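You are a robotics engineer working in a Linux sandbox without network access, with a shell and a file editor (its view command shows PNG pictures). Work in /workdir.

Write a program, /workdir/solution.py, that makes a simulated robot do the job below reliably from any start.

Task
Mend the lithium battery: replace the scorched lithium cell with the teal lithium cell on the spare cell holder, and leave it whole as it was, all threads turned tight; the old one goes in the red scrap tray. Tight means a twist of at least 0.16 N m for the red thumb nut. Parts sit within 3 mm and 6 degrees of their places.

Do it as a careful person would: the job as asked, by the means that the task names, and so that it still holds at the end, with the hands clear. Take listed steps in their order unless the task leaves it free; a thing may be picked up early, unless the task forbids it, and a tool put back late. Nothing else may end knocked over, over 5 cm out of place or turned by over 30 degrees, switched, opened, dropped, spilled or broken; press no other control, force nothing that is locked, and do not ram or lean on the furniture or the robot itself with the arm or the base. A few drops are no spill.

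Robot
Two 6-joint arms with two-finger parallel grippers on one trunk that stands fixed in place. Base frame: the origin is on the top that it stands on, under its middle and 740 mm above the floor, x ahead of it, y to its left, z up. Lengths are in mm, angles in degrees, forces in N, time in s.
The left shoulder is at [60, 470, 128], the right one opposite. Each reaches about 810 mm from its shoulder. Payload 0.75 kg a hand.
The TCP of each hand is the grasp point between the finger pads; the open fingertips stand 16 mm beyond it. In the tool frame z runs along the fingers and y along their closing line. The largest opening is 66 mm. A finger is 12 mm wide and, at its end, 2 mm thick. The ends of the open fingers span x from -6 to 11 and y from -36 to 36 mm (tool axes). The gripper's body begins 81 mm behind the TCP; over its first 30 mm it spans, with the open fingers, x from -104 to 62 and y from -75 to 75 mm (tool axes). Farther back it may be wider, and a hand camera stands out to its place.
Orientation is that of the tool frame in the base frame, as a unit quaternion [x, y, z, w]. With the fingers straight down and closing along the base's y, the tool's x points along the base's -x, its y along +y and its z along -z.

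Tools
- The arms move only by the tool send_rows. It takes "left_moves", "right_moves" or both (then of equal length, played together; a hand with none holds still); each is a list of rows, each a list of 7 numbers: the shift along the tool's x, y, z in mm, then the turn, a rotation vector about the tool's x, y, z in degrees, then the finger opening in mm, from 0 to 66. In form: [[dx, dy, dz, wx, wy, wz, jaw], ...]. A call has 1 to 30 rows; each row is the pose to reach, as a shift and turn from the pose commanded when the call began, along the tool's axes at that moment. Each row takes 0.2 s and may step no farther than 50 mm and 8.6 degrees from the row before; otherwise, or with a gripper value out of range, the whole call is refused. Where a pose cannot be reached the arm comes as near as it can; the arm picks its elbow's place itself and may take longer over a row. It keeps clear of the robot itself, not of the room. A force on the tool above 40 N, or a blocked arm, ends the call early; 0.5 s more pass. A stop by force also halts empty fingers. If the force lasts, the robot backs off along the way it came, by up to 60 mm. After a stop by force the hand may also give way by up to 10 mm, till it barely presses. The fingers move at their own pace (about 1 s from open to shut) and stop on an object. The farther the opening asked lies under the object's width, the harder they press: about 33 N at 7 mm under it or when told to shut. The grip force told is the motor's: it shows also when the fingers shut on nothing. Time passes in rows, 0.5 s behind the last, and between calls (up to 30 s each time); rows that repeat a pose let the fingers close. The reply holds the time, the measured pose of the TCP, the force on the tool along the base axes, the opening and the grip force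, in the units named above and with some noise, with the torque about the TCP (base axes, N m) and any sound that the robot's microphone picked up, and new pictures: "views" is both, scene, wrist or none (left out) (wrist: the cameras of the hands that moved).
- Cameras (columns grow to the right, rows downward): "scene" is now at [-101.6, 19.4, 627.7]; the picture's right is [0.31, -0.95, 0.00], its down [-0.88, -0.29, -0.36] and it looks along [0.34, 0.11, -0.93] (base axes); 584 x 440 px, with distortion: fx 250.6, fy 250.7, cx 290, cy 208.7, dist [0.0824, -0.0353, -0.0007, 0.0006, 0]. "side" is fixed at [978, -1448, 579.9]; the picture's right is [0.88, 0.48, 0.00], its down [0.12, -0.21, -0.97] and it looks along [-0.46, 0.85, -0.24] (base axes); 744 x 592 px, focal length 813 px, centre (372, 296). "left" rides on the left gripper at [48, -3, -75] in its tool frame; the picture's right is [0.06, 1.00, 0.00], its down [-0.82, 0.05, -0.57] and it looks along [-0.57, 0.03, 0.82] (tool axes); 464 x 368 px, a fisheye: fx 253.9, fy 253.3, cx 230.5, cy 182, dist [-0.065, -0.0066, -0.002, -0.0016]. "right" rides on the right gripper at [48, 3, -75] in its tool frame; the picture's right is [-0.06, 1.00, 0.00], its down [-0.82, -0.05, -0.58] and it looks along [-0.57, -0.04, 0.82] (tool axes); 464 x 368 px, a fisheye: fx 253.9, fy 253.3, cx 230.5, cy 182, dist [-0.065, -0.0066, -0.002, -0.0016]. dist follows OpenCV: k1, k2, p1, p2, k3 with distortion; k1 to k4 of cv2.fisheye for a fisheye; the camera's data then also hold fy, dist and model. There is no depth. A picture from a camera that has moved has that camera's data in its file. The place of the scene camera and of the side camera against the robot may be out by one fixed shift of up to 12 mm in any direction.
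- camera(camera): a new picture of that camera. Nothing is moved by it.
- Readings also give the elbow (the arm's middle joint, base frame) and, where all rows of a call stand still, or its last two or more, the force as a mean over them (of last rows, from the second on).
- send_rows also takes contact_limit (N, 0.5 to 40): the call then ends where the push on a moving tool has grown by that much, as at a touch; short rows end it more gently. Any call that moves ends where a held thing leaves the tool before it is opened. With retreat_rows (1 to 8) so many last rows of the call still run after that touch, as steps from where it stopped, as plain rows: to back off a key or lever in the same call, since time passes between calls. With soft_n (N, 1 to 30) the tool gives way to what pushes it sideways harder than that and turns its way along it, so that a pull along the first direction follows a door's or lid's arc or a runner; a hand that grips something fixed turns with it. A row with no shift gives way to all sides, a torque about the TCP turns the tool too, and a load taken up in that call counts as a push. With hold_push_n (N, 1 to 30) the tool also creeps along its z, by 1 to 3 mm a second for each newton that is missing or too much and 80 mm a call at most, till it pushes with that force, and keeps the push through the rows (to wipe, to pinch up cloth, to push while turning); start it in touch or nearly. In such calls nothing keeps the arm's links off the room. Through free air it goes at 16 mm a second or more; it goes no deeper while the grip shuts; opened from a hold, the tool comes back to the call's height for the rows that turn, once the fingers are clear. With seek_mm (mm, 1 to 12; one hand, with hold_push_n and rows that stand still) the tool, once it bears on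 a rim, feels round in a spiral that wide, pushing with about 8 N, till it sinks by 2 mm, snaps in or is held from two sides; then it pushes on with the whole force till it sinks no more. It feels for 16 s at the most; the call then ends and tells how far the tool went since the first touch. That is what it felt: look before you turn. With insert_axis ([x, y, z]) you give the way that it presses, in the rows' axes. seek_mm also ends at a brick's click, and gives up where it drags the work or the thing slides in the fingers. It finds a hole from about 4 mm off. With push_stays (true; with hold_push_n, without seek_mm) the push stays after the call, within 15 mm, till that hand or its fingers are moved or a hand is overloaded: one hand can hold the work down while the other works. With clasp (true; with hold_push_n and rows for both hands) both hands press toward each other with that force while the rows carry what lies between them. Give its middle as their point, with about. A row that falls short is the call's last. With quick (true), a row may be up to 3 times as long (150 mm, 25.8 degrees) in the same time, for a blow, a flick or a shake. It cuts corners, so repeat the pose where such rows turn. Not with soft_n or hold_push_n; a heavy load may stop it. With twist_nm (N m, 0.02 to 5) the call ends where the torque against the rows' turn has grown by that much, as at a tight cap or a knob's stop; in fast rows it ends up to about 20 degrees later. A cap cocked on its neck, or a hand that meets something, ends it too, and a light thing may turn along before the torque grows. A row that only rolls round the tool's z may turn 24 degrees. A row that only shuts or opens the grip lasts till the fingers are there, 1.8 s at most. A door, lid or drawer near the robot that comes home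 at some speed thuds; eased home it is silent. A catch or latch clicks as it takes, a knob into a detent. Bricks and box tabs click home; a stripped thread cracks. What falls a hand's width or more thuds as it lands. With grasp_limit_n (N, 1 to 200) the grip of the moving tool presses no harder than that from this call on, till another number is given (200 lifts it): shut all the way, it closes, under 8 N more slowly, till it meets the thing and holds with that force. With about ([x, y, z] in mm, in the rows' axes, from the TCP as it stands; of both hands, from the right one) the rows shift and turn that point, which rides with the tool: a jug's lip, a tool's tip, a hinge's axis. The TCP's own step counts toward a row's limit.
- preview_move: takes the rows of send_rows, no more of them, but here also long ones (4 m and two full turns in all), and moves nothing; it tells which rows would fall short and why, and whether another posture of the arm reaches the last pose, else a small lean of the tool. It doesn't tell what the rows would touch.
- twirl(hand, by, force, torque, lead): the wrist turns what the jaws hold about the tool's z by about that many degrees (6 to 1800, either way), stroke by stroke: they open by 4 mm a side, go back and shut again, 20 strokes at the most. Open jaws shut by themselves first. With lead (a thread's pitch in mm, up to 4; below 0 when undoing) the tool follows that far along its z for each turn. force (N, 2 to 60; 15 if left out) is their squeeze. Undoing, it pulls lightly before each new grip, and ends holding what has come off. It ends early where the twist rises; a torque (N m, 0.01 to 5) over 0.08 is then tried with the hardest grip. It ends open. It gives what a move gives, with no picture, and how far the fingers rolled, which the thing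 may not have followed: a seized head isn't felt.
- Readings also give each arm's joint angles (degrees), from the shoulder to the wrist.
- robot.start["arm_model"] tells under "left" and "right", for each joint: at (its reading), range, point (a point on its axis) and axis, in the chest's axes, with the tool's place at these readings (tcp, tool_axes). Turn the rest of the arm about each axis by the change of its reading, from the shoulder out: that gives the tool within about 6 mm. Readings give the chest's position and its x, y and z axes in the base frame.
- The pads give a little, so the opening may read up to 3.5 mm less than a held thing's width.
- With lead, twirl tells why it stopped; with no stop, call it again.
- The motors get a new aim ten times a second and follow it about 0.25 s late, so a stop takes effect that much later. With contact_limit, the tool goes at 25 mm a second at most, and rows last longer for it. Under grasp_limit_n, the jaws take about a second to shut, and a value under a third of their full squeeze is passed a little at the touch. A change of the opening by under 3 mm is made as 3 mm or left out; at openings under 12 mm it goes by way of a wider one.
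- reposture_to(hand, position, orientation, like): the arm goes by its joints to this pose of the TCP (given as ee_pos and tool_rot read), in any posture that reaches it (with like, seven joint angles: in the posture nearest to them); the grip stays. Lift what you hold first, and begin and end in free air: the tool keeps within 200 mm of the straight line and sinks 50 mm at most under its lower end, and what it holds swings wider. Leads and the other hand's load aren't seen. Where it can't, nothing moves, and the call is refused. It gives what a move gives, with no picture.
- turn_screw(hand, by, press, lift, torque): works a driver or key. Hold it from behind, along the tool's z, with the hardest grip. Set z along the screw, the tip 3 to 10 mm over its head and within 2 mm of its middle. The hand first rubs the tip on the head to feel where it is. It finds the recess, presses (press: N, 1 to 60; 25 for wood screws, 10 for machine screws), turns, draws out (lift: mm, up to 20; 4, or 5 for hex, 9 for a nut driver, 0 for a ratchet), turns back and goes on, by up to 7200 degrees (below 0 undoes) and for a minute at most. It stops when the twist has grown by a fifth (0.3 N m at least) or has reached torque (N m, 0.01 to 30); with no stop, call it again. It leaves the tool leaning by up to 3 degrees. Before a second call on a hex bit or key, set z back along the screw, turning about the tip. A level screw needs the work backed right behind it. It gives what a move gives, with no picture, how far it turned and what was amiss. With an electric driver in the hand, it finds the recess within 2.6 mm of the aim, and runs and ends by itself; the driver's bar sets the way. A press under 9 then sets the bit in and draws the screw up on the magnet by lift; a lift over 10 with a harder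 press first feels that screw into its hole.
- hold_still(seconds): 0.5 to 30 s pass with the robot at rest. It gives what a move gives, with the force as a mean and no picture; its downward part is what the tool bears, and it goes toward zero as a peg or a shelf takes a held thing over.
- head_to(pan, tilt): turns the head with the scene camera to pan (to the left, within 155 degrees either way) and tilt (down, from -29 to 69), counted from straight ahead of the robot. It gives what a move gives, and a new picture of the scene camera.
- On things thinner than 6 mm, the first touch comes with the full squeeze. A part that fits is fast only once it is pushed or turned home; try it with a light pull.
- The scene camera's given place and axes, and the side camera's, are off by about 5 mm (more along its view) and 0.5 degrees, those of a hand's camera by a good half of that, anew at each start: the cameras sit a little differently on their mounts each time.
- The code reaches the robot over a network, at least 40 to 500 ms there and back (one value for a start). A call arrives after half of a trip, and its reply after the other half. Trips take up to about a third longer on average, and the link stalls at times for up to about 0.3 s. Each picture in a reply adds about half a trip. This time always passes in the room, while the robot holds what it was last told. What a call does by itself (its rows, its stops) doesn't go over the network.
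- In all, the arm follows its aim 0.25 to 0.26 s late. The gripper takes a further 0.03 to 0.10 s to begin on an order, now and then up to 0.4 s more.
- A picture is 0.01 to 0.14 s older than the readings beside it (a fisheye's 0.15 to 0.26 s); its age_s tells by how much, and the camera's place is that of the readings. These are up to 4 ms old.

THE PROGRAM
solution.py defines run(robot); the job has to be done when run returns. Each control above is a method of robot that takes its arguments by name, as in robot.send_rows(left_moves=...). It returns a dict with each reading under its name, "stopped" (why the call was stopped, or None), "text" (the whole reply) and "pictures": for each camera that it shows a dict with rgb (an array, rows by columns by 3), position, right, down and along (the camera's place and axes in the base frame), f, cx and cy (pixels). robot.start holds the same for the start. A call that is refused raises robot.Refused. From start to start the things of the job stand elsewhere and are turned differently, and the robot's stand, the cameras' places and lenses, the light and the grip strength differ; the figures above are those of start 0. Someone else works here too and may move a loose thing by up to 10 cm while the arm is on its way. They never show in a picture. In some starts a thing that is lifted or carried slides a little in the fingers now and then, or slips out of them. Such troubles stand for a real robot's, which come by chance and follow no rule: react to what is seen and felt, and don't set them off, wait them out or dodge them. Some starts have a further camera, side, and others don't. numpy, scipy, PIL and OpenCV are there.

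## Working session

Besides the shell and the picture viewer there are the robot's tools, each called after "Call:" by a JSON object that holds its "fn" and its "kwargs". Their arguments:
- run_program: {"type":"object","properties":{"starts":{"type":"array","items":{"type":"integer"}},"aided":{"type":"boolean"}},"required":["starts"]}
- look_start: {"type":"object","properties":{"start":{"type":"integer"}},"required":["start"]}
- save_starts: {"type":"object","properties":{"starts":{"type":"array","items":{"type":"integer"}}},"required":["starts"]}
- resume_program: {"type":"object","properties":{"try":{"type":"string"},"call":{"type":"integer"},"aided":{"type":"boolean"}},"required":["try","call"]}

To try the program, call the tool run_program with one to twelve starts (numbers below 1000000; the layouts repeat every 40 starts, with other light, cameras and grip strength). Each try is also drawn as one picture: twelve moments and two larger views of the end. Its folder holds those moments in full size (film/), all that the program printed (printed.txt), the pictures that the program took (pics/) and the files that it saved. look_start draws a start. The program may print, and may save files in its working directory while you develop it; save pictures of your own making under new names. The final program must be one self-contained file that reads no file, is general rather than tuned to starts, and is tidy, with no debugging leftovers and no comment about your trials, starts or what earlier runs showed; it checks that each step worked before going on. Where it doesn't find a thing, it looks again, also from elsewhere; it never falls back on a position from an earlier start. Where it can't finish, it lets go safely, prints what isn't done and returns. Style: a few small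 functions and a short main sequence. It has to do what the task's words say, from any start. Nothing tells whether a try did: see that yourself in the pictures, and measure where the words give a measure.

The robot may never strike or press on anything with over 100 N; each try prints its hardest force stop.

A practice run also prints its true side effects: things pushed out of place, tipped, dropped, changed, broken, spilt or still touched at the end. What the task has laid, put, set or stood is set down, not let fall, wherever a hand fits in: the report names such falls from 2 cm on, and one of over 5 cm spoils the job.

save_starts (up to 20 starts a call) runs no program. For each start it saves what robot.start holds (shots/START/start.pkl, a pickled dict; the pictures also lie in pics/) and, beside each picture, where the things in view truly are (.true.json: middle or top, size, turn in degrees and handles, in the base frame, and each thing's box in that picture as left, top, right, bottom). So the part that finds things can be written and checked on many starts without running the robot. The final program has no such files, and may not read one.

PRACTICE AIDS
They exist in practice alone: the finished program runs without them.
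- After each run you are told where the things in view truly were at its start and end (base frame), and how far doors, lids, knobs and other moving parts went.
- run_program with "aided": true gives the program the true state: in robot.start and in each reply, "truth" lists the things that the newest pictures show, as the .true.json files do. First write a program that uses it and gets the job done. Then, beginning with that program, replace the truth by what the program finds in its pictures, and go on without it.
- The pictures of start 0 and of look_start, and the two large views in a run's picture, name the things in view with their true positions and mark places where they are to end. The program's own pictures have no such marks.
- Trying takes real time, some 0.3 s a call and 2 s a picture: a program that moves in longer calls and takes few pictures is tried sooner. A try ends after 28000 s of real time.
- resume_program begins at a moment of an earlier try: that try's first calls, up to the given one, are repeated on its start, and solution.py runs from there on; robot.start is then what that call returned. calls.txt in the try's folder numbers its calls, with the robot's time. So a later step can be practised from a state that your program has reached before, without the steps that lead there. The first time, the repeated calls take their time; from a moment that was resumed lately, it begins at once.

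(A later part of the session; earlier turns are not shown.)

```bash
cd /workdir && cat src/arm.py
```

```text
from scene import *
# ---------------------------------------------------------------- the arms

JOINTS, CLEARANCE, TIGHT = [0, 1, 3, 4, 5, 6], 130, .16
MOUNT = {'left': pose((47.6, -2.8, -75.3), (-28.07, -26.44, 83.62)),
         'right': pose((47.5, 2.75, -75.3), (-26.86, -28.52, 90.2))}
FRICTION = np.array([.12, .9, .35, .1, .12, .12])
FINGER_EDGES = np.array([[[-12.8, 0, -50.6], [-2.07, 0, 13.2]], [[-.15, 0, 16.15], [6.5, 0, 16.15]],
                         [[8.32, 3.6, 14.6], [14.46, 9.81, -10]]])
FINGER_RIM = np.array([[-18, 0, -70], [-2.5, -1, 17], [9, -1, 18], [9, 4, 18], [15, 11, -7], [18, 32, -25], [22, 60, -50]])
DOWN = pose(turn=(0, 180, 0))


class Trouble(Exception):
    """A step that did not work, with the thing that has to be looked for, if any."""

    def __init__(self, message, thing=None):
        super().__init__(message)
        self.thing = thing


class Arm:
    """An arm whose joint errors are learnt from its camera and whose friction is learnt from its readings."""

    def __init__(self, robot, side):
        self.robot, self.side, self.jaw, self.held = robot, side, 66, None
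        model, chest = robot.start['arm_model'][side], np.array(robot.start['chest position'])
        self.zero, self.limits, points, axes = (np.array(model[key])[JOINTS] for key in ('at', 'range', 'point', 'axis'))
        self.tool = frame(model['tcp'] + chest, Rotation.from_matrix(np.transpose(model['tool_axes'])).as_matrix())
        self.signs = np.sign([axes[0, 2], 1, 1, 1, 1, axes[5] @ self.tool[:3, 2]])
        self.points, self.axes, self.zero = points + chest, unit(axes) * self.signs[:, None], self.zero * self.signs
        self.limits = np.sort(self.limits * self.signs[:, None])
        self.limits[3], self.limits[4, 0] = (-55, 55), 15
        self.errors, self.mount = np.zeros(8), MOUNT[side]
        self.shoulder = self.points[0, :2]
        self.home = flat(230, .8 * self.shoulder[1], 330, -20 * np.sign(self.shoulder[1])) @ DOWN
        self.sag, self.doubt = np.zeros(6), 4
        self.read(robot.start)
        self.command = self.nominal(self.q)

    def chain(self, q):
        """The tool's pose at these true joint angles and its rates of change with them."""
        T, axes, points = np.eye(4), [], []
        for axis, point, angle in zip(self.axes, self.points, q - self.zero):
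            axes.append(T[:3, :3] @ axis)
            points.append(apply(T, point))
            turn = pose(turn=axis * angle)
            T = T @ frame(point - apply(turn, point), turn[:3, :3])
        T = T @ self.tool
        return T, np.c_[np.radians(np.cross(axes, T[:3, 3] - points)), axes].T

    def nominal(self, q):
        return self.chain(q)[0]

    def bend(self, q, errors):
        """How far the joints truly are from their readings: offsets, and give under the arm's weight."""
        lever = self.chain(q)[1][2, 1:3] - [-7, -5]
        return errors[:6] + np.r_[0, errors[6:] * lever, 0, 0, 0]

    def actual(self, q, errors=None):
        return self.nominal(q + self.bend(q, self.errors if errors is None else errors))

    def solve(self, goal, q, bent=True):
        for _ in range(25):
            T, rates = self.chain(q + bent * self.bend(q, self.errors))
            miss = gap(goal, T)
            if abs(miss).max() < .01:
                return q
            step = np.linalg.solve(rates.T @ rates + 1e-4 * np.eye(6), rates.T @ miss)
            q = q + step * min(1, 25 / abs(step).max())
        return None

    def joints_for(self, goal, margin=8):
        """Joint angles, elbow up and clear of their limits, for a pose of the tool; None if out of reach."""
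        q = np.array([bearing(goal[:2, 3] - self.shoulder), 0, 90, 0, 90, 0])
        q[5] = to_vector(inv(self.nominal(q)) @ goal)[5]
        q = self.solve(goal, q)
        if q is not None:
            q[5] = wrap(q[5])
            if (q > self.limits[:, 0] + margin).all() and (q < self.limits[:, 1] - margin).all():
                return q
        return None

    def excess(self, place):
        """How far a place lies beyond the reach of the upright hand."""
        return norm(place[..., :2] - self.shoulder) - np.sqrt(600 ** 2 - (place[..., 2] + 72) ** 2)

    def within_reach(self, goal):
        away = goal[:2, 3] - self.shoulder
        return pose((*unit(away) * (max(200 - norm(away), 0) - max(self.excess(goal[:3, 3]), 0)), 0)) @ goal

    def reaches(self, goal):
        """Whether the hand gets to a pose without meeting the robot itself."""
        q = self.joints_for(goal, 1)
        if q is None:
            return False
        row = [*map(float, to_vector(inv(self.command) @ self.nominal(q))), 50.]
        return 'would fall short' not in self.robot.preview_move(**{self.side + '_moves': [row]})['text']

    def holds_across(self):
        return abs(self.hold[2, 2]) < .38

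    def read(self, reply):
        side = self.side
        told = frame(reply[side + '_ee_pos'], Rotation.from_quat(reply[side + '_tool_rot']).as_matrix())
        angles = np.array(reply[side + '_joint angles'])[JOINTS] * self.signs
        T, rates = self.chain(angles)
        trust = np.array([1, 1, 1, .5, .5, .5])
        self.q = angles + np.linalg.lstsq(np.r_[rates * trust[:, None], np.eye(6) * .5], np.r_[gap(told, T) * trust, np.zeros(6)], rcond=None)[0]
        self.T, self.width, self.reply = self.actual(self.q), reply[side + '_width'], reply
        return reply

    def send(self, aims, **options):
        """Sends joint aims as rows, in as many steps and calls as they need."""
        poses = [self.command]
        for aim in aims:
            last = poses[-1]
            v = to_vector(inv(last) @ self.nominal(aim))
            count = int(max(norm(v[:3]) / 45, norm(v[3:]) / 8.3)) + 1
            poses += [last @ to_pose(v * (i + 1) / count) for i in range(count)]
        for first in range(1, len(poses), 20):
            if not self.rows([to_vector(inv(self.command) @ T) for T in poses[first:first + 20]], **options):
                return False
        return True

    def path(self, goal, q1, stride):
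        """Joint angles along the straight line to the goal, bent round the mast and the shoulder."""
        count = int(max(norm(goal[:3, 3] - self.T[:3, 3]) / stride, abs(q1 - self.q).max() / 7.5)) + 1
        places, angles = np.linspace(self.T[:3, 3], goal[:3, 3], count + 1), np.linspace(self.q, q1, count + 1)
        for middle, radius in ((0, 170), (self.shoulder, 220)):
            away = places[:, :2] - middle
            places[:, :2] += unit(away) * np.maximum(min(radius, *norm(away[[0, -1]])) - norm(away), 0)[:, None]
        way = [self.solve(frame(place, self.actual(q)[:3, :3]), q) for place, q in zip(places[1:-1], angles[1:-1])]
        return [q for q in way if q is not None] + [q1]

    def step(self, goal, stride=12, **options):
        """One straight move: each joint is led by its friction and then left at rest."""
        q1 = self.joints_for(goal, 1)
        if q1 is None:
            raise Trouble('the %s arm cannot reach %s' % (self.side, goal[:3, 3].round()))
        if abs(q1 - self.q)[1] < .3:
            q1 = self.spare_shoulder(q1)
        way = np.array([self.q] + self.path(goal, q1, stride))
        lead = np.clip(np.diff(way, axis=0) * (len(way) - 1) / .15, -1, 1) * FRICTION
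        led = way[1:] + lead
        if not self.send(np.array([way[0] + lead[0], *led, led[-1], q1]) + self.sag, **options):
            return False
        REC.notes.append(('step', len(REC.log) - 1, self.side, way[0], q1, self.q, self.sag.copy(), gap(goal, self.T)))  #DEV
        self.sag = self.sag + self.doubt / (self.doubt + 1) * np.clip(q1 - self.q, -1.5, 1.5)
        self.doubt = self.doubt / (self.doubt + 1) + .1 + norm(q1 - way[0]) / 30
        return True

    def spare_shoulder(self, q):
        """Angles for the same place that leave the shoulder, the stickiest joint, where it is."""
        rates = self.chain(q)[1] * np.array([[1], [1], [1], [.3], [.3], [.3]])
        back = self.q[1] - q[1]
        return q + np.insert(np.linalg.lstsq(np.delete(rates, 1, 1), -rates[:, 1] * back, rcond=None)[0], 1, back)

    def rows(self, rows, **options):
        """Sends rows of shift and turn with the present opening; tells whether they ran to their end."""
        self.read(self.robot.send_rows(**{self.side + '_moves': [[*map(float, row), float(self.jaw)] for row in rows]}, **options))
        whole = not self.reply['stopped'] and 'out of reach' not in self.reply['text']
        if whole:
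            self.command = self.command @ to_pose(np.array(rows[-1], float))
        else:
            print('   STOP', str(self.reply['stopped'])[:120], [l for l in self.reply['text'].split('\n') if 'out of reach' in l])  #DEV
            self.command, self.doubt = self.nominal(self.q), 2
        if self.held and self.width < self.held.width - 6:
            raise Trouble('the %s has slipped out of the fingers' % self.held.name, self.held)
        return whole

    def roll(self, angle, jaw, pace=23.5, **options):
        """Sets the fingers, then turns the wrist alone; above 0 is clockwise from above."""
        first, self.jaw = [0] * (jaw != self.jaw), jaw
        turns = np.linspace(0, angle, int(abs(angle) / pace) + 2)[1:29]
        return self.rows([[0, 0, 0, 0, 0, turn] for turn in [*first, *turns, turns[-1]]], **options)

    def leeway(self, sense):
        """How far the wrist can turn on in that sense."""
        told = self.reply.get(self.side + " joints allow a turn about the tool's z of", (360, 360))
        return max(0, min(160 - sense * self.q[5], abs(told[int(sense < 0)]) - 5))

    def twist(self):
        """The torque of the wrist's motor, in N m."""
        return -self.nominal(self.q)[:3, 2] @ self.reply[self.side + '_moment']

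    def tighten(self, drag):
        """Turns what is gripped on in small steps; tells whether the twist beyond the drag got well over TIGHT."""
        twists = [0, 0]
        # Bearing down keeps the light battery from turning along.
        self.rows([[0, 0, 5, 0, 0, 0]] * 2)
        while sorted(twists)[-2] < 1.5 * TIGHT and len(twists) < 12 and self.leeway(1) > 8:
            self.roll(7, 0)
            twists.append(self.twist() - drag)
        print('   tighten drag %.2f' % drag, np.array(twists[2:]) * 100, 'Fz %.0f' % self.reply[self.side + '_wrist_force'][2])  #DEV
        self.rows([[0, 0, -5, 0, 0, 0]] * 2)
        return sorted(twists)[-2] > 1.25 * TIGHT

    def move(self, goal, within=4, stride=30):
        """Goes to the goal and corrects until the tool is that near."""
        for allowance in (0, 0, 0, 0, 0, 2.5):
            if not self.step(goal, stride):
                break
            if norm(gap(goal, self.T) * [1, 1, .6, .7, .7, 1]) < within + allowance:
                return
        raise Trouble('the %s hand does not get to %s' % (self.side, goal[:3, 3].round()))

    def travel(self, goal):
        """Goes over everything on the bench, and ends upright above the goal."""
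        def over(T):
            height, outward = max(T[2, 3], CLEARANCE + (self.held.grip if self.held else 20)), bearing(T[:2, 3] - self.shoulder)
            return self.within_reach(flat(*T[:2, 3], height, outward + np.clip(wrap(yaw_of(T) - outward), -163, 163)) @ DOWN)

        if over(self.T)[2, 3] > self.T[2, 3] + 15:
            self.step(over(self.T), 30)
        self.move(over(goal), 12, 30)

    def grip(self, jaw, **options):
        self.jaw = jaw
        self.rows(np.zeros((1, 6)), **options)

    def rest(self, *spells):
        for seconds in spells:
            self.read(self.robot.hold_still(seconds=seconds))

    def view(self):
        """A picture of the hand's camera, with the fingers masked."""
        if self.side not in self.reply['pictures'] or self.reply is self.robot.start:
            self.grip(self.jaw, views='wrist')
        view = View(self.reply['pictures'][self.side], self.T @ self.mount)
        rim = np.linspace(FINGER_RIM[:-1], FINGER_RIM[1:], 6, axis=1).reshape(-1, 3) + [0, self.width / 2, 0]
        for side in (1, -1):
            pixels = view.pixels(apply(inv(self.mount), rim * [1, side, 1]))
            corners = [[230 + side * 400, pixels[-1, 1]], [230 + side * 400, 500], [pixels[0, 0], 500]]
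            cv2.fillPoly(view.mask, [np.r_[pixels, corners].astype(np.int32)], 0)
        REC.notes.append(('view', len(REC.log) - 1, self.side, REC.tag, view.T, self.T, self.mount, view.mask))  #DEV
        return view

    def find_mount(self):
        """Places the camera on the hand by the outline of the open fingers."""
        self.grip(66, views='wrist')
        view = self.view()
        points = np.linspace(FINGER_EDGES[:, 0], FINGER_EDGES[:, 1], 24, axis=1).reshape(-1, 3) + [0, 33, 0]
        directions = np.repeat(unit(FINGER_EDGES[:, 1] - FINGER_EDGES[:, 0]), 24, 0)
        edges = np.r_[points, points * [1, -1, 1]], np.r_[directions, directions * [-1, 1, -1]], np.full((144, 3), -.577)
        prior = inv(MOUNT[self.side])
        T = view.search(edges, prior @ np.array([pose(v) for v in grid(span(8, 1), span(6, 1), span(9, 3))]), 1.5)
        camera = MOUNT[self.side][:3, 3]
        edges = (edges[0] - camera, *edges[1:])
        T, match, _ = view.refine(lambda T: edges, prior @ pose(camera), [6, 6, 8, .6, .6, .6], T @ pose(camera), (4, 3, 2, 1.5))
        print('mount', self.side, gap(pose(camera) @ inv(T), MOUNT[self.side]), '%.2f' % match)  #DEV
        if match < .4:
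            raise Trouble('the %s camera does not show its fingers clearly' % self.side)
        self.mount = self.first_mount = pose(camera) @ inv(T)

    def calibrate(self, sights, guess, doubt):
        """Finds the joint errors from sights (joint angles, pose in the camera, weight) of a thing near the guess."""
        floor = np.diag([.3, .3, .4, .15, .15, .1]) ** 2
        roots = [np.linalg.cholesky(np.linalg.inv(np.linalg.inv(w + 1e-3 * np.eye(6)) + floor)).T for _, _, w in sights]
        spread = [1, 1.5, 1.5, 2, 3, 2, .1, .1, .3, .3, .3, .7, .7, .7, doubt, doubt, doubt]

        def miss(x):
            thing, mount = guess @ flat(x[14], x[15], 0, x[16]), to_pose(x[8:14]) @ self.first_mount
            misses = [root @ to_vector(inv(self.actual(q, x[:8]) @ mount @ T) @ thing) for (q, T, _), root in zip(sights, roots)]
            return np.concatenate(misses + [x / spread])

        x = least_squares(miss, np.r_[self.errors, np.zeros(9)], loss='soft_l1', f_scale=2, max_nfev=30).x
        self.errors, self.mount = x[:8], to_pose(x[8:14]) @ self.first_mount
        self.T = self.actual(self.q)
        return guess @ flat(x[14], x[15], 0, x[16]), np.sqrt(np.mean(miss(x) ** 2))
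```

```bash
cd /workdir && sed -n 208,262p src/job.py; cat src/scene.py src/parts.py
```

```text
        """Makes sure that a part sits in its place in the battery."""
        self.sight(arm, part, 30 if part in self.nuts else 6)
        REC.tag = 'seat ' + part.name  #DEV
        view, seat, others = arm.view(), self.place(part), [(self.stack(without=part), self.battery.T)]
        starts = [raised(seat, height) for height in (0, 7, 14)]
        match, T = best(view.fit(part.shape, start, start, 3, 0, [3, 3, 3, 1, 2, 2], others) for start in starts)
        print('  ', REC.tag, to_vector(inv(seat) @ T), '%.2f' % match, REC.off(part, T))  #DEV
        REC.notes.append(('hold', len(REC.log) - 1, part.shape, seat, T, others, match))  #DEV
        if match < .5 or norm(gap(T, seat)[:3]) > 3:
            raise Trouble('the %s does not sit in its place' % part.name)

    def calibrate(self, arm, doubt):
        """Learns an arm's errors by looking at the battery from several sides."""
        arm.find_mount()
        guess, sights, shape, slack = self.battery.T, [], self.battery.shape, [30, 30, 10, 4, 4, 8]
        heading = yaw_of(self.facing(arm, guess, 200, (0, 180)))
        for swing, height, back in ((0, 206, 67), (0, 161, 57), (60, 196, 37), (-60, 196, 37), (0, 246, 105)):
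            REC.tag = 'cal'  #DEV
            view = self.look_at(arm, flat(*self.battery.T[:3, 3], heading + swing), height, back)
            T = view.fit(shape, self.battery.T, raised(self.battery.T, 100), *((12, 4) if sights else (45, 10)), slack)[1]
            if not sights:
                tilted = [T @ pose((0, 0, 100), tilt) @ pose((0, 0, -100)) for tilt in grid(span(4.5, 4.5), span(4.5, 4.5), [0])]
                T = best(view.fit(shape, T, raised(T, 100), 3, 1, slack) for T in tilted)[1]
            match, T = view.fit(shape, T, T, 0, 0, slack)
            print('   cal', to_vector(inv(self.battery.T) @ T), '%.2f' % match)  #DEV
            sights.append((arm.q, inv(view.T) @ T, view.weight))
            if match < .5:
                raise Trouble('the battery is not where it was')
            self.battery.T, miss = arm.calibrate(sights, guess, doubt)
        print(arm.side, arm.errors, '%.2f' % miss)  #DEV
        if miss > 1.2:
            raise Trouble('the views of the battery do not agree')

    def prepare(self):
        """Finds the battery, brings the arms and the scene camera to agree on it, and finds the tray and the spare."""
        self.battery.T = self.spot_battery()
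        for arm, doubt in zip(sorted(self.arms, key=lambda arm: arm.excess(self.battery.T[:3, 3])), (20, 2)):
            self.calibrate(arm, doubt)
        self.offset = pose(self.battery.T[:3, 3] - self.spot_battery()[:3, 3]) @ self.offset
        print('offset', self.offset[:3, 3])  #DEV
        if norm(self.offset[:3, 3]) > 30:
            self.offset = np.eye(4)
            raise Trouble('the battery is not where it was')
        self.search(self.tray)
        self.search(self.spare)

    def spot_battery(self):
        for T, in self.sightings(self.battery):
            return raised(T, -T[2, 3])
        raise Trouble('the battery is nowhere to be seen')


# ---------------------------------------------------------------- handling

class Job(Workplace):
from parts import *
# ---------------------------------------------------------------- the bench from above

MESH, MAST = 4, 45
MAP = grid(np.arange(-260, 561, MESH), np.arange(-560, 561, MESH)).reshape(206, -1, 2)


def tint(rgb):
    r, g, b = np.moveaxis(np.log(np.maximum(rgb, 0) + 8.), -1, 0)
    return np.stack([r - g, b - g, (r + g + b) / 20], -1)


def likeness(view, colour):
    """How like the colour each pixel is (0 to 1), with the bench as the reference for white."""
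    green = -tint(view.image)[..., :2].max(-1)
    low, high = np.percentile(green[view.mask > 0], [75, 95])
    balanced = view.image * BENCH / np.median(view.image[(green > low) & (green < high)], 0)
    scale = norm(tint(colour) - tint(GREY if colour == BENCH else BENCH))
    return np.float32(view.mask * np.clip(1.7 - 2 * norm(tint(balanced) - tint(colour)) / scale, 0, 1))


def from_above(view, image, height):
    points = apply(inv(view.T), np.dstack([MAP, np.full(MAP.shape[:2], height)]))
    return np.clip(view.sample(view.pixels(points), image)[..., 0], 0, 1) * (points[..., 2] > 0)


def marks(shape, rest, ring):
    """Groups of points, each with the colour that shows there when the shape rests on the bench."""
    groups = {}
    for index, solid in enumerate(shape):
        points = solid[1:4] + solid[4:7] * grid(*(np.linspace(-1, 1, int(h / 12) + 2) * (1 - 5 / max(h, 7)) for h in solid[4:7]))
        above = shape[index + 1:]
        hidden = (abs(points[:, None, :2] - above[:, 1:3]) < above[:, 4:6] + 3).all(-1) & (above[:, 6] > 1)
        if solid[6] > 1:
            groups.setdefault(tuple(solid[7:]), []).extend(apply(rest, points[~hidden.any(1)]))
    half = abs(apply(rest, corners(shape))).max(0)[:2] + ring
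    around = np.array([(x, y) for x, y in grid(span(1, .5), span(1, .5)) if max(abs(x), abs(y)) == 1]) * half
    return [(colour, np.array(points)) for colour, points in groups.items() if points] + [(BENCH, np.c_[around, 0 * around[:, 0]])]


def find(view, shape, rest, ring, allowed=1):
    """Score (0 to 1) and likeliest pose of a shape that rests on the bench, by its colours."""
    groups, layers = marks(shape, rest, ring), {}
    for colour, points in groups:
        like = likeness(view, colour)
        layers.update({(colour, z): from_above(view, like, z) for z in set(points[:, 2].round())})
    found = []
    for yaw in range(0, 180, 10):
        score = allowed
        for colour, points in groups:
            cells = np.round(apply(flat(yaw=yaw), points)[:, :2] / MESH).astype(int)
            share = np.mean([np.roll(layers[colour, z], -cell, (0, 1)) for cell, z in zip(cells, points[:, 2].round())], 0)
            score = score * share ** (1 / len(groups))
        score = cv2.GaussianBlur(score, (0, 0), .8)
        found.append((score.max(), flat(*MAP.reshape(-1, 2)[score.argmax()], 0, yaw) @ rest))
    return best(found)


def distance(mask):
    """How far each cell of the map lies inside the mask; below 0 outside it."""
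    inside, outside = (cv2.distanceTransform(np.uint8(m), cv2.DIST_L2, 5) for m in (mask, ~mask))
    return MESH * (inside - outside)


def covered(points):
    """The cells of the map under the hull of the points."""
    cells = np.int32((points[:, :2] - MAP[0, 0]) / MESH + .5)[:, ::-1].copy()
    return cv2.fillConvexPoly(np.zeros(MAP.shape[:2], np.uint8), cv2.convexHull(cells), 1)


class Bench:
    """The free room over the bench; whatever is not known is taken to rise steeply from its outline."""

    def __init__(self, view, bodies):
        bare = np.uint8(cv2.medianBlur(from_above(view, likeness(view, BENCH), 0), 3) > .8)
        known, eye = np.zeros(bare.shape), view.T[:3, 3]
        for points in [apply(T, corners(solid[None])) for shape, T in bodies for solid in shape]:
            bare |= cv2.dilate(covered(eye + (points - eye) * eye[2] / (eye[2] - points[:, 2:])), np.ones((5, 5)))
            known = np.maximum(known, covered(points) * points[:, 2].max())
        height = np.maximum(known, 2 * distance(cv2.morphologyEx(bare, cv2.MORPH_OPEN, np.ones((7, 7))) == 0))
        height[norm(MAP) < MAST] = 999
        self.space = np.stack([distance(height <= z) for z in range(0, 300, 5)], -1)

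    def room(self, points):
        """How far the nearest of the points is, sideways, from anything that reaches its height."""
        cells = np.clip((points - [*MAP[0, 0], 5]) / [MESH, MESH, 5] + .5, 0, np.array(self.space.shape) - 1)
        return self.space[tuple(np.moveaxis(cells.astype(int), -1, 0))].min(-1)


from vis import *
SOCKETS = (-31.5, -10.5, 10.5, 31.5)
BASE = np.array([box(0, 0, 0, 24, 170.6, 71.1, DARK)])
POSTS = np.array([box(0, 0, 24, 104, 140, 30, BRASS)])
CELL = np.array([rod(0, 0, 0, 65, 18.4, TEAL), rod(0, 0, 65, 65.1, 14.9, WHITE)])
SCORCHED = np.array([rod(0, 0, 0, 65, 18.4, BROWN), CELL[1]])
SPACER = np.array([box(0, 0, 0, 13, 139.8, 30.3, ORANGE)] + [rod(x, 0, 13, 13.1, 11.55, GREY) for x in SOCKETS])
BOARD = np.array([box(0, 0, 4, 6.5, 139.8, 27.3, BLUE), box(0, 0, 6.5, 18, 31.9, 18, BEIGE)]
                 + [box(x, y, 6.5, 6.8, 5.6, 5.6, BLACK) for x in (34, -34) for y in (6, -6)]
                 + [box(x, 0, 6.5, 6.7, 24, 2.1, BRASS) for x in (32.2, -32.2)])
HOOD = np.array([box(0, 0, 0, 36, 152.4, 40.7, GREY)] + [box(7 * i, 0, 36, 36.2, 2, 24, BLACK) for i in range(-5, 6)])
NUT = np.array([rod(0, 0, 5.6, 12.9, 23.2, RED), rod(0, 0, 12.9, 13, 5.2, BLACK)])
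TRAY = np.array([box(0, 0, 0, 28, 130, 100, RED)])
```

```bash
cd /workdir && cat src/geo.py src/vis.py; cat src/rec.py; cat mkres.py mk.py
```

```text
import cv2
import numpy as np
from scipy.optimize import least_squares
from scipy.spatial.transform import Rotation


# ---------------------------------------------------------------- poses (4 x 4, mm and degrees)

def pose(place=(0, 0, 0), turn=(0, 0, 0)):
    T = np.eye(4)
    T[:3, :3] = cv2.Rodrigues(np.radians(np.array(turn, float)))[0]
    T[:3, 3] = place
    return T


def flat(x=0, y=0, z=0, yaw=0):
    return pose((x, y, z), (0, 0, yaw))


def frame(place, axes):
    T = pose(place)
    T[:3, :3] = axes
    return T


def to_pose(v):
    return pose(v[:3], v[3:])


def to_vector(T):
    return np.r_[T[:3, 3], Rotation.from_matrix(T[:3, :3]).as_rotvec(degrees=True)]


def inv(T):
    return frame(-T[:3, :3].T @ T[:3, 3], T[:3, :3].T)


def apply(T, points):
    return np.asarray(points, float) @ T[:3, :3].T + T[:3, 3]


def gap(goal, T):
    """Shift and turn, along the base's axes, that take T to the goal."""
    return to_vector(frame(goal[:3, 3] - T[:3, 3], goal[:3, :3] @ T[:3, :3].T))


def yaw_of(T):
    """The turn about the vertical, by the y axis, which stays level in all poses used here."""
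    return np.degrees(np.arctan2(-T[0, 1], T[1, 1]))


def bearing(v):
    return np.degrees(np.arctan2(v[..., 1], v[..., 0]))


def wrap(angle):
    return (angle + 180) % 360 - 180


def best(fits):
    """The pair of score and pose with the highest score."""
    return max(fits, key=lambda fit: fit[0])


def raised(T, height):
    return pose((0, 0, height)) @ T


def norm(v):
    return np.linalg.norm(v, axis=-1)


def unit(v):
    return v / (norm(v)[..., None] + 1e-9)


def grid(*ranges):
    return np.stack(np.meshgrid(*ranges, indexing='ij'), -1).reshape(-1, len(ranges))


def span(half, step):
    return np.arange(-round(half / step), round(half / step) + 1) * step


from geo import *
# ---------------------------------------------------------------- pictures and shapes

BENCH, GREY, DARK, BLACK = (135, 170, 125), (118, 116, 107), (58, 57, 52), (35, 30, 30)
RED, TEAL, BROWN, WHITE = (205, 60, 48), (56, 170, 150), (65, 45, 35), (225, 220, 210)
ORANGE, BLUE, BRASS, BEIGE = (230, 120, 35), (35, 65, 150), (200, 160, 70), (215, 205, 175)


def box(x, y, z0, z1, length, width, colour):
    return [0, x, y, (z0 + z1) / 2, length / 2, width / 2, (z1 - z0) / 2, *colour]


def rod(x, y, z0, z1, width, colour):
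    return [1, *box(x, y, z0, z1, width, width, colour)[1:]]


def shifted(shape, place):
    return shape + np.r_[0, place, np.zeros(6)]


def corners(shape):
    return (shape[:, None, 1:4] + shape[:, None, 4:7] * grid([-1, 1], [-1, 1], [-1, 1])).reshape(-1, 3)


def cast(shape, T, rays):
    """Distance and colour at which rays from the origin meet a shape placed at T."""
    eye, half = inv(T)[:3, 3] - shape[:, 1:4], shape[:, 4:7]
    d = (rays @ T[:3, :3])[:, None] + 1e-9
    near, far = (-eye - half * np.sign(d)) / d, (-eye + half * np.sign(d)) / d
    a, b = (d[..., :2] ** 2).sum(-1), (d[..., :2] * eye[:, :2]).sum(-1)
    square = b * b - a * ((eye[:, :2] ** 2).sum(-1) - half[:, 0] ** 2)
    root, is_rod = np.sqrt(abs(square)) * np.sign(square), shape[:, 0] > 0
    enter = np.where(is_rod, (-b - root) / a, near[..., :2].max(-1))
    leave = np.where(is_rod, (-b + root) / a, far[..., :2].min(-1))
    depth = np.maximum(enter, near[..., 2])
    depth[(depth > np.minimum(leave, far[..., 2])) | (depth < 0)] = 1e4
    hit = np.arange(len(rays)), depth.argmin(1)
    return depth[hit], shape[hit[1], 7:] * np.where(enter[hit] > near[..., 2][hit], .7, 1)[:, None]


def paint(bodies, rays):
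    depth, colour = np.full(len(rays), 9e3), np.tile(np.array(BENCH, float), (len(rays), 1))
    for shape, T in bodies:
        d, c = cast(shape, T, rays)
        colour[d < depth] = c[d < depth]
        depth = np.minimum(depth, d)
    return depth, colour


def outline(shape, eye):
    """Points on a shape's edges as seen from the eye, and the edges' directions."""
    rows = []
    for solid in shape:
        middle, half = solid[1:4], solid[4:7]
        levels = np.array([[0, 0, 1], [0, 0, -1]])[:2 if half[2] > .3 else 1]
        if solid[0]:
            angles = np.linspace(0, 2 * np.pi, max(12, int(4 * half[0])), endpoint=False)
            ring = np.c_[np.cos(angles), np.sin(angles), 0 * angles]
            rows += [np.c_[middle + (ring + z) * half, np.cross([0, 0, 1], ring)] for z in levels]
            x, y, _ = eye - middle
            angles = np.arctan2(y, x) + np.arccos(min(1, half[0] / np.hypot(x, y))) * np.array([1, -1])
            uprights, lines = np.c_[np.cos(angles), np.sin(angles), 0 * angles], []
        else:
            uprights = np.array([[1, 1, 0], [1, -1, 0], [-1, -1, 0], [-1, 1, 0]])
            lines = [(uprights[i] + z, uprights[i - 1] + z) for z in levels for i in range(4)]
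        for a, b in lines + [(c - levels[0], c + levels[0]) for c in uprights]:
            count = int(norm((b - a) * half) / 2.5)
            along = (np.arange(count)[:, None] + .5) / max(count, 1)
            rows.append(np.c_[middle + (a + along * (b - a)) * half, np.tile(unit(b - a), (count, 1))])
    return np.hsplit(np.vstack(rows), 2)


class View:
    """A picture with its lens; T is the camera's pose and mask the pixels that show the room."""

    def __init__(self, picture, T=None):
        self.rgb = picture['rgb']
        self.image = cv2.GaussianBlur(self.rgb.astype(np.float32), (0, 0), .7)
        self.fisheye, self.dist = picture.get('model') == 'fisheye', np.array(picture.get('dist', np.zeros(5)), float)
        self.K = np.array([[picture['f'], 0, picture['cx']], [0, picture.get('fy', picture['f']), picture['cy']], [0, 0, 1]])
        given = frame(picture['position'], np.c_[picture['right'], picture['down'], picture['along']])
        self.T = given if T is None else T
        self.mask = np.zeros(self.rgb.shape[:2], np.uint8)
        cv2.circle(self.mask, (int(picture['cx']), int(picture['cy'])), 245 if self.fisheye else 999, 1, -1)
        self.mask[:3] = self.mask[-3:] = self.mask[:, :3] = self.mask[:, -3:] = 0

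    def pixels(self, points):
        """Where points in the camera's frame appear."""
        k, r = self.dist, norm(points[..., :2]) + 1e-9
        if self.fisheye:
            t = np.arctan2(r, points[..., 2])
            bent = t * np.polyval([*k[::-1], 1], t * t)
        else:
            t = np.minimum(r / np.maximum(points[..., 2], 1e-3), 1.7)
            bent = t * np.polyval([k[4], k[1], k[0], 1], t * t)
        return points[..., :2] * (bent / r)[..., None] * np.diag(self.K)[:2] + self.K[:2, 2]

    def rays(self, pixels):
        undistort = cv2.fisheye.undistortPoints if self.fisheye else cv2.undistortPoints
        xy = undistort(np.array(pixels, float).reshape(-1, 1, 2), self.K, self.dist)[:, 0]
        return unit(np.c_[xy, np.ones(len(xy))])

    def sample(self, pixels, image=None):
        spots = pixels.reshape(len(pixels), -1, 2).astype(np.float32)
        values = cv2.remap(self.image if image is None else image, spots, None, cv2.INTER_CUBIC, borderMode=cv2.BORDER_REPLICATE)
        return values.reshape(*pixels.shape[:-1], -1)

    def shows(self, pixels):
        column, row = np.clip(np.round(pixels).astype(int), 0, np.array(self.mask.shape[::-1]) - 1).T
        return self.mask[row, column] > 0

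    def across(self, T, points, directions):
        """Pixels of edge points and the edges' normals in the picture."""
        pixels = self.pixels(apply(T, points))
        along = unit(self.pixels(apply(T, points + .1 * directions)) - pixels)
        return pixels, along[:, ::-1] * [-1, 1]

    def edges(self, shape, T, others=()):
        """The visible edge points of a shape at T (camera frame), with the change of colour due across each."""
        points, directions = outline(shape, inv(T)[:3, 3])
        pixels, normals = self.across(T, points, directions)
        seen, bodies = apply(T, points), [(shape, T), *others]
        keep = self.shows(pixels) & (seen[:, 2] > 10)
        keep[keep] = paint(bodies, unit(seen[keep]))[0] > norm(seen[keep]) - .5
        change = np.zeros_like(points)
        if keep.any():
            sides = [paint(bodies, self.rays((pixels + side * normals)[keep]))[1] for side in (1, -1)]
            change[keep] = sides[0] - sides[1]
        change -= .5 * change.mean(1, keepdims=True)
        keep = norm(change) > 15
        return points[keep], directions[keep], unit(change[keep])

    def snap(self, pixels, normals, change, reach):
        """The nearby pixels at which the colour changes as it should, and how clearly (0 to 1)."""
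        steps = np.arange(-reach - 1, reach + 1.1, .5)
        profile = (self.sample(pixels[:, None] + normals[:, None] * steps[:, None]) * change[:, None]).sum(-1)
        slope = profile[:, 2:] - profile[:, :-2]
        a, b, c, steps = slope[:, :-2], slope[:, 1:-1], slope[:, 2:], steps[2:-2]
        peaks = b * (b >= a) * (b >= c)
        peak = np.arange(len(b)), (peaks * np.exp(-.5 * (steps / reach) ** 2)).argmax(1)
        shift = steps[peak[1]] + .25 * np.clip((a - c)[peak] / np.minimum((a - 2 * b + c)[peak], -1e-6), -2, 2)
        return pixels + shift[:, None] * normals, np.clip((peaks[peak] - 3) / 10, 0, 1)

    def search(self, edges, poses, blur):
        """The pose among many whose edges match the picture best."""
        points, directions, change = (a[::len(a) // 150 + 1] for a in edges)
        step = self.across(poses[len(poses) // 2], points, directions)[1] * blur * 1.6
        image, scores = cv2.GaussianBlur(self.image, (0, 0), blur), []
        for some in np.array_split(poses, len(poses) // 2000 + 1):
            pixels = self.pixels(points @ some[:, :3, :3].transpose(0, 2, 1) + some[:, None, :3, 3])
            match = ((self.sample(pixels + step, image) - self.sample(pixels - step, image)) * change).sum(-1)
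            scores.append(np.tanh(np.maximum(match, -10) / 40).mean(1))
        return poses[np.concatenate(scores).argmax()]

    def refine(self, edges_at, prior, slack, T, reaches):
        """Pulls the pose T onto the edges in the picture; gives it, the share of edges met and their weight."""
        v, hold = to_vector(inv(prior) @ T), 1 / np.square(slack)
        for reach in reaches:
            points, directions, change = edges_at(prior @ to_pose(v))
            if len(points) < 12:
                return T, 0, np.diag(hold)
            pixels, normals = self.across(prior @ to_pose(v), points, directions)
            found, clear = self.snap(pixels, normals, change, reach)

            def miss(v):
                return ((self.pixels(apply(prior @ to_pose(v), points)) - found) * normals).sum(1)

            for _ in range(4):
                r = miss(v)
                J = np.stack([miss(v + .01 * e) - r for e in np.eye(6)], 1) / .01
                weighted = J.T * clear / (4 + (8 * r / reach) ** 2)
                v = v - np.linalg.solve(weighted @ J + np.diag(hold), weighted @ r + hold * v)
        self.last = points, prior @ to_pose(v), clear * (abs(miss(v)) < 1)  #DEV
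        return prior @ to_pose(v), np.mean(clear * (abs(miss(v)) < 1)), weighted @ J

    def fit(self, shape, guess, pivot, reach, turn, slack, others=()):
        """Match and pose of a shape that lies within reach and turn of the guess, along the pivot's axes."""
        to_camera, inside = inv(self.T), inv(pivot) @ guess
        others = [(s, to_camera @ T) for s, T in others]

        def edges_at(T):
            points, directions, change = self.edges(shape, T @ inside, others)
            return apply(inside, points), directions @ inside[:3, :3].T, change

        T = prior = to_camera @ pivot
        for blur in (3, 1.2):
            edges, step = edges_at(T), 1.6 * blur * norm(prior[:3, 3]) / self.K[0, 0]
            if len(edges[0]) < 12:
                return 0, guess
            swing = min(turn, np.degrees(step / abs(edges[0][:, :2]).max())) or 1
            moves = grid(span(reach, step), span(reach, step), [0], span(turn, swing))
            T = self.search(edges, T @ np.array([flat(*move) for move in moves]), blur)
            reach, turn = min(reach, 1.5 * step), min(turn, 1.5 * swing)
        T, match, self.weight = self.refine(edges_at, prior, slack, T, (5, 3, 2, 1.5))
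        return match, self.T @ T @ inside

    def settle(self, shape, guess, reach, turn, others=(), rise=2):
        """Match and pose of a shape that rests level, within about rise of the guessed height."""
        points = apply(guess, corners(shape))
        pivot = flat(*points.mean(0)[:2], points[:, 2].max(), yaw_of(guess))
        match, T = self.fit(shape, guess, pivot, reach, turn, [9 + reach, 9 + reach, rise, .7, .7, .1 + turn], others)
        move = inv(pivot) @ T @ inv(guess) @ pivot
        return match, pivot @ flat(*move[:3, 3], yaw_of(move)) @ inv(pivot) @ guess



import pickle as _pickle, traceback as _tb, base64 as _b64
np.set_printoptions(precision=1, suppress=True, linewidth=200)
class Recorder:
    def __init__(s, robot):
        s.r, s.start, s.Refused, s.log, s.notes = robot, robot.start, robot.Refused, [], []
        s.log.append(('start', {}, s.lean(robot.start))); s.tag = ''; s.last = robot.start; s.true = robot.start.get('truth', []); s.base = SAVED['call'] if SAVED else 0
    def lean(s, rep):
        rep = dict(rep)
        rep['pictures'] = {k: {a: (cv2.imencode('.png', b)[1] if a == 'rgb' else b) for a, b in p.items()} for k, p in rep.get('pictures', {}).items()}
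        return rep
    def brief(s, name, near=None):
        L = [t for t in s.true if name.replace('spare cell', 'teal').replace('scorched cell', 'scorched') in t['name'] and 'centre' in t]
        if not L: return ''
        t = min(L, key=lambda t: 0 if near is None else norm(np.array(t['centre'][:2]) - near[:2, 3]))
        return '%s %s y%s t%s' % (t['centre'][:2], t['foot_top_z'][0], t.get('yaw'), t.get('tilt'))
    def off(s, part, T):
        key = {'spare cell': 'teal', 'scorched cell': 'scorched', 'board': 'board', 'spacer': 'spacer', 'hood': 'hood', 'nut': 'nut', 'cell': 'teal'}[part.name]
        L = [t for t in s.true if key in t['name'] and 'centre' in t]
        if not L: return ''
        c = apply(T, [0, 0, corners(part.shape)[:, 2].max() / 2])
        t = min(L, key=lambda t: norm(np.array(t['centre'][:3]) - c))
        return 'true %s t%s/%.0f' % ((np.array(t['centre'][:3]) - c).round().astype(int), t.get('tilt'), np.degrees(np.arccos(min(1, T[2, 2]))))
    def z(s, arm):
        L = [t for t in s.last.get('truth', []) if 'centre' in t and 'foot_top_z' in t and arm.held.name.split()[-1] in t['name']]
        if not L: return ''
        t = min(L, key=lambda t: norm(np.array(t['centre']) - apply(arm.T @ arm.hold, arm.held.shape[0, 1:4])))
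        return 'true %d t%s' % (t['foot_top_z'][0], t.get('tilt'))
    def nut(s, T):
        N = [t for t in s.true if 'nut' in t['name']]; B = [t for t in s.true if 'base' in t['name']]
        if not N or not B: return ''
        n = min(N, key=lambda t: norm(np.array(t['centre'][:2]) - T[:2, 3])); b = B[0]
        return 'z%d rel %d tilt %d base %s %d' % (n['foot_top_z'][0], (b['yaw'] - n['yaw'] + 180) % 360 - 180, n['tilt'], b['centre'][:2], b['yaw'])
    def __getattr__(s, name):
        def call(**k):
            rep = getattr(s.r, name)(**k)
            s.log.append((name, k, s.lean(rep))); s.last = rep if 'time' in rep else s.last
            if rep.get('pictures') and 'truth' in rep: s.true = rep['truth']
            for l in rep['text'].split('\n'):
                if 'sound' in l or 'heard' in l or 'microphone' in l: print('   SOUND', l)
            return rep
        return call
def _freeze(x, parts):
    if isinstance(x, Part):
        if x not in parts: parts.append(x)
        return ('#part', parts.index(x))
    if isinstance(x, list): return [_freeze(y, parts) for y in x]
    return x
def _thaw(x, parts):
    if isinstance(x, tuple) and len(x) == 2 and isinstance(x[0], str) and x[0] == '#part': return parts[x[1]]
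    if isinstance(x, list): return [_thaw(y, parts) for y in x]
    return x
def state(job, index, name):
    parts = []
    d = dict(call=REC.base + len(REC.log) - 1, index=index, job={k: _freeze(v, parts) for k, v in job.__dict__.items() if k not in ('robot', 'arms', 'scene', 'bench')},
             arms=[{k: _freeze(v, parts) for k, v in a.__dict__.items() if k not in ('robot', 'reply')} for a in job.arms])
    d['parts'] = [p.__dict__ for p in parts]
    if hasattr(job, 'bench'): d['space'] = np.clip(job.bench.space, -120, 120).astype(np.int8)
    REC.notes.append(('state', len(REC.log) - 1, _pickle.dumps(d)))
    print('== %d %s call %d t=%.0f' % (index, name, d['call'], REC.last['time']))
def restore(robot, job):
    if not SAVED: return job, 0
    parts = [Part.__new__(Part) for _ in SAVED['parts']]
    for p, d in zip(parts, SAVED['parts']): p.__dict__.update(d)
    fresh = job.layers
    job.__dict__.update({k: _thaw(v, parts) for k, v in SAVED['job'].items()})
    job.hood = job.layers[2]
    for p, f in zip(job.layers, fresh): p.gates, p.grip, p.opening = f.gates, f.grip, f.opening
    for a, d in zip(job.arms, SAVED['arms']): a.__dict__.update({k: _thaw(v, parts) for k, v in d.items()})
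    if 'space' in SAVED: job.bench = Bench.__new__(Bench); job.bench.space = SAVED['space'].astype(np.float32)
    return job, SAVED['index']
import builtins as _bi
def print(*a, **k):
    with open('debug.txt', 'a') as f: _bi.print(*a, **k, file=f)
    if a and str(a[0]).startswith(('Trouble:', 'Not done', 'The battery is', 'CRASH')): _bi.print(*a)
_run = run
def run(robot):
    global REC
    REC = Recorder(robot)
    try:
        _run(REC)
    except BaseException:
        print('CRASH', _tb.format_exc()[-700:])
    finally:
        _pickle.dump((REC.log, REC.notes), open('log.pkl', 'wb'))
import sys,base64,zlib,os
from lg import *
if len(sys.argv)>1:
    n,s,index=map(int,sys.argv[1:4])
    log,notes=load(n,s)
    d=[d for d in (pickle.loads(x[2]) for x in notes if x[0]=='state') if d['index']==index][0]
    open('src/saved.py','w').write('import pickle as _p, base64 as _b, zlib as _z\nSAVED=_p.loads(_z.decompress(_b.b64decode(%r)))\n'%base64.b64encode(zlib.compress(pickle.dumps(d),9)).decode())
    print('resume',os.path.basename(rundir(n,s)),'call',d['call'])
else: open('src/saved.py','w').write('SAVED=None\n')
os.system('python3 mk.py geo vis parts scene arm job saved %s rec; python3 -m py_compile solution.py; wc -c solution.py'%os.environ.get('X',''))
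import sys,re
args=[a for a in sys.argv[1:] if a!='-final']; out=''
for f in args:
    s=open('/workdir/src/'+f+'.py').read()
    out+=re.sub(r'(?m)^from \w+ import \*\n','',s)
if '-final' in sys.argv: out=''.join(l for l in out.splitlines(True) if '#DEV' not in l).rstrip()+'\n'
open('/workdir/solution.py','w').write(out)
```

```bash
cd /workdir && ls runs | tail -5; ls runs/045* | head -30; grep -h -A1 "tighten" runs/045*/debug.txt runs/043*/debug.txt 2>/dev/null | grep tighten | head -100
```

```text
045_start69
045_start70
045_start74
045_start80
045_start97
runs/045_start46:
calls.txt
debug.txt
film
film.png
log.pkl
pics
printed.txt
solution.py

runs/045_start47:
calls.txt
debug.txt
film
film.png
log.pkl
pics
printed.txt
solution.py

runs/045_start50:
calls.txt
debug.txt
film
film.png
log.pkl
pics
printed.txt
solution.py

   tighten drag 0.06 [10.  18.7 21.7 28.8 32.1] Fz 4
   tighten drag 0.02 [] Fz 14
   tighten drag 0.02 [19.7 35.6 38. ] Fz 8
   tighten drag 0.06 [ 3.6 21.7 20.8 19.9 32.4 31.3] Fz 1
   tighten drag 0.09 [23.7 13.2 17.1 18.8 34.3 40.9] Fz 10
   tighten drag 0.07 [23.  25.3 15.3 19.3 21.5 24.8] Fz 10
   tighten drag 0.05 [21.7 33.1 36.6] Fz 8
   tighten drag 0.02 [29.2  9.2 30.2] Fz 5
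   tighten drag 0.05 [29.2 26.3] Fz 8
   tighten drag 0.08 [24.6 14.3 25.8] Fz 9
   tighten drag 0.08 [24.2 20.4 33. ] Fz 10
   tighten drag 0.07 [27.  18.4 27.9] Fz 10
   tighten drag 0.07 [] Fz 10
   tighten drag 0.07 [19.3 33.9 14.4 14.3 21.5 37.5] Fz 9
   tighten drag 0.07 [17.4] Fz 13
   tighten drag 0.07 [12.6 26.1  8.5 14.6 20.6 44.8] Fz 9
   tighten drag 0.08 [16.4  5.5 12.2 16.4 30.6 48.7] Fz 16
   tighten drag 0.05 [20.7 22.6 25.7 25.3] Fz 4
   tighten drag 0.07 [] Fz 13
   tighten drag 0.07 [-1.3  1.8 32.9  8.6 -5.9 -1.1 -1.2  1.  -4.4  2.4] Fz 1
   tighten drag 0.07 [] Fz 13
   tighten drag 0.07 [12.  12.2 -2.5 13.3 -7.9 -2.2 -4.8 -3.3 -0.1 -6. ] Fz -1
   tighten drag 0.10 [ 8.5 20.2  8.7 13.4 29.6 46.8] Fz 12
   tighten drag 0.08 [12.6] Fz 13
   tighten drag 0.08 [16.  24.4  6.7 11.  12.6 33. ] Fz 10
   tighten drag 0.09 [] Fz 16
   tighten drag 0.09 [ 0.9  9.7 32.9 37.9] Fz 15
   tighten drag 0.04 [30.5 35.6] Fz 4
   tighten drag 0.06 [26.  25.1] Fz 11
   tighten drag 0.07 [19.9 32.  32.7] Fz 6
   tighten drag 0.09 [-1.1 17.4 18.2 20.3 21.8 38.6 39.1] Fz 10
   tighten drag 0.05 [30.3] Fz 11
   tighten drag 0.05 [28.  35.5] Fz 4
   tighten drag 0.04 [ 6.8 24.  25.5] Fz 12
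   tighten drag 0.08 [15.7 14.7 20.7 21.7 19.1 19.6 18.  23.9 22.1 29.6] Fz 2
   tighten drag 0.08 [20.9  9.  12.3 20.2 42.9 45.1] Fz 11
   tighten drag 0.07 [20.7 23.2 27.4 20.2 20.2 41.2] Fz 9
   tighten drag 0.06 [20.2  4.8 35.7 25. ] Fz 8
   tighten drag 0.08 [19.4 28.3 35. ] Fz 5
   tighten drag 0.07 [16.6 28.9 35.4] Fz 4
   tighten drag 0.09 [23.5 30.9 34. ] Fz 10
   tighten drag 0.08 [21.4 12.5 35.2 21.1 14.2 46.2] Fz 10
   tighten drag 0.09 [23.3 28.4 30.4] Fz 6
   tighten drag 0.06 [] Fz 13
   tighten drag 0.06 [12.5 11.1 22.5 23.6 25.1 33.4] Fz 7
   tighten drag 0.08 [ 8.2 16.2 16.3 19.7 20.3 21.1 19.8 21.2 20.9 28.1] Fz 10
   tighten drag 0.07 [25.2 25.4] Fz 11
   tighten drag 0.04 [29.6 29.5] Fz 12
   tighten drag 0.07 [ 4.8 29.  28.9] Fz 7
   tighten drag 0.08 [18.  15.7 21.  16.1 23.8 24.4 22.4 23.4 30.2] Fz 7
   tighten drag 0.04 [27.2 29.8] Fz 7
   tighten drag 0.06 [] Fz 13
   tighten drag 0.06 [16.9 18.8 23.9 25.4 28.7] Fz 3
   tighten drag 0.08 [23.8 11.1 16.9 30.2 40.9] Fz 11
   tighten drag 0.06 [] Fz 12
   tighten drag 0.06 [18.1 34.2 40.1] Fz 9
   tighten drag 0.04 [27.7 32.6] Fz 11
   tighten drag 0.06 [17.4 23.7 31.1 11.2 35.6] Fz 8
   tighten drag 0.06 [31.1 26.7] Fz 8
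```

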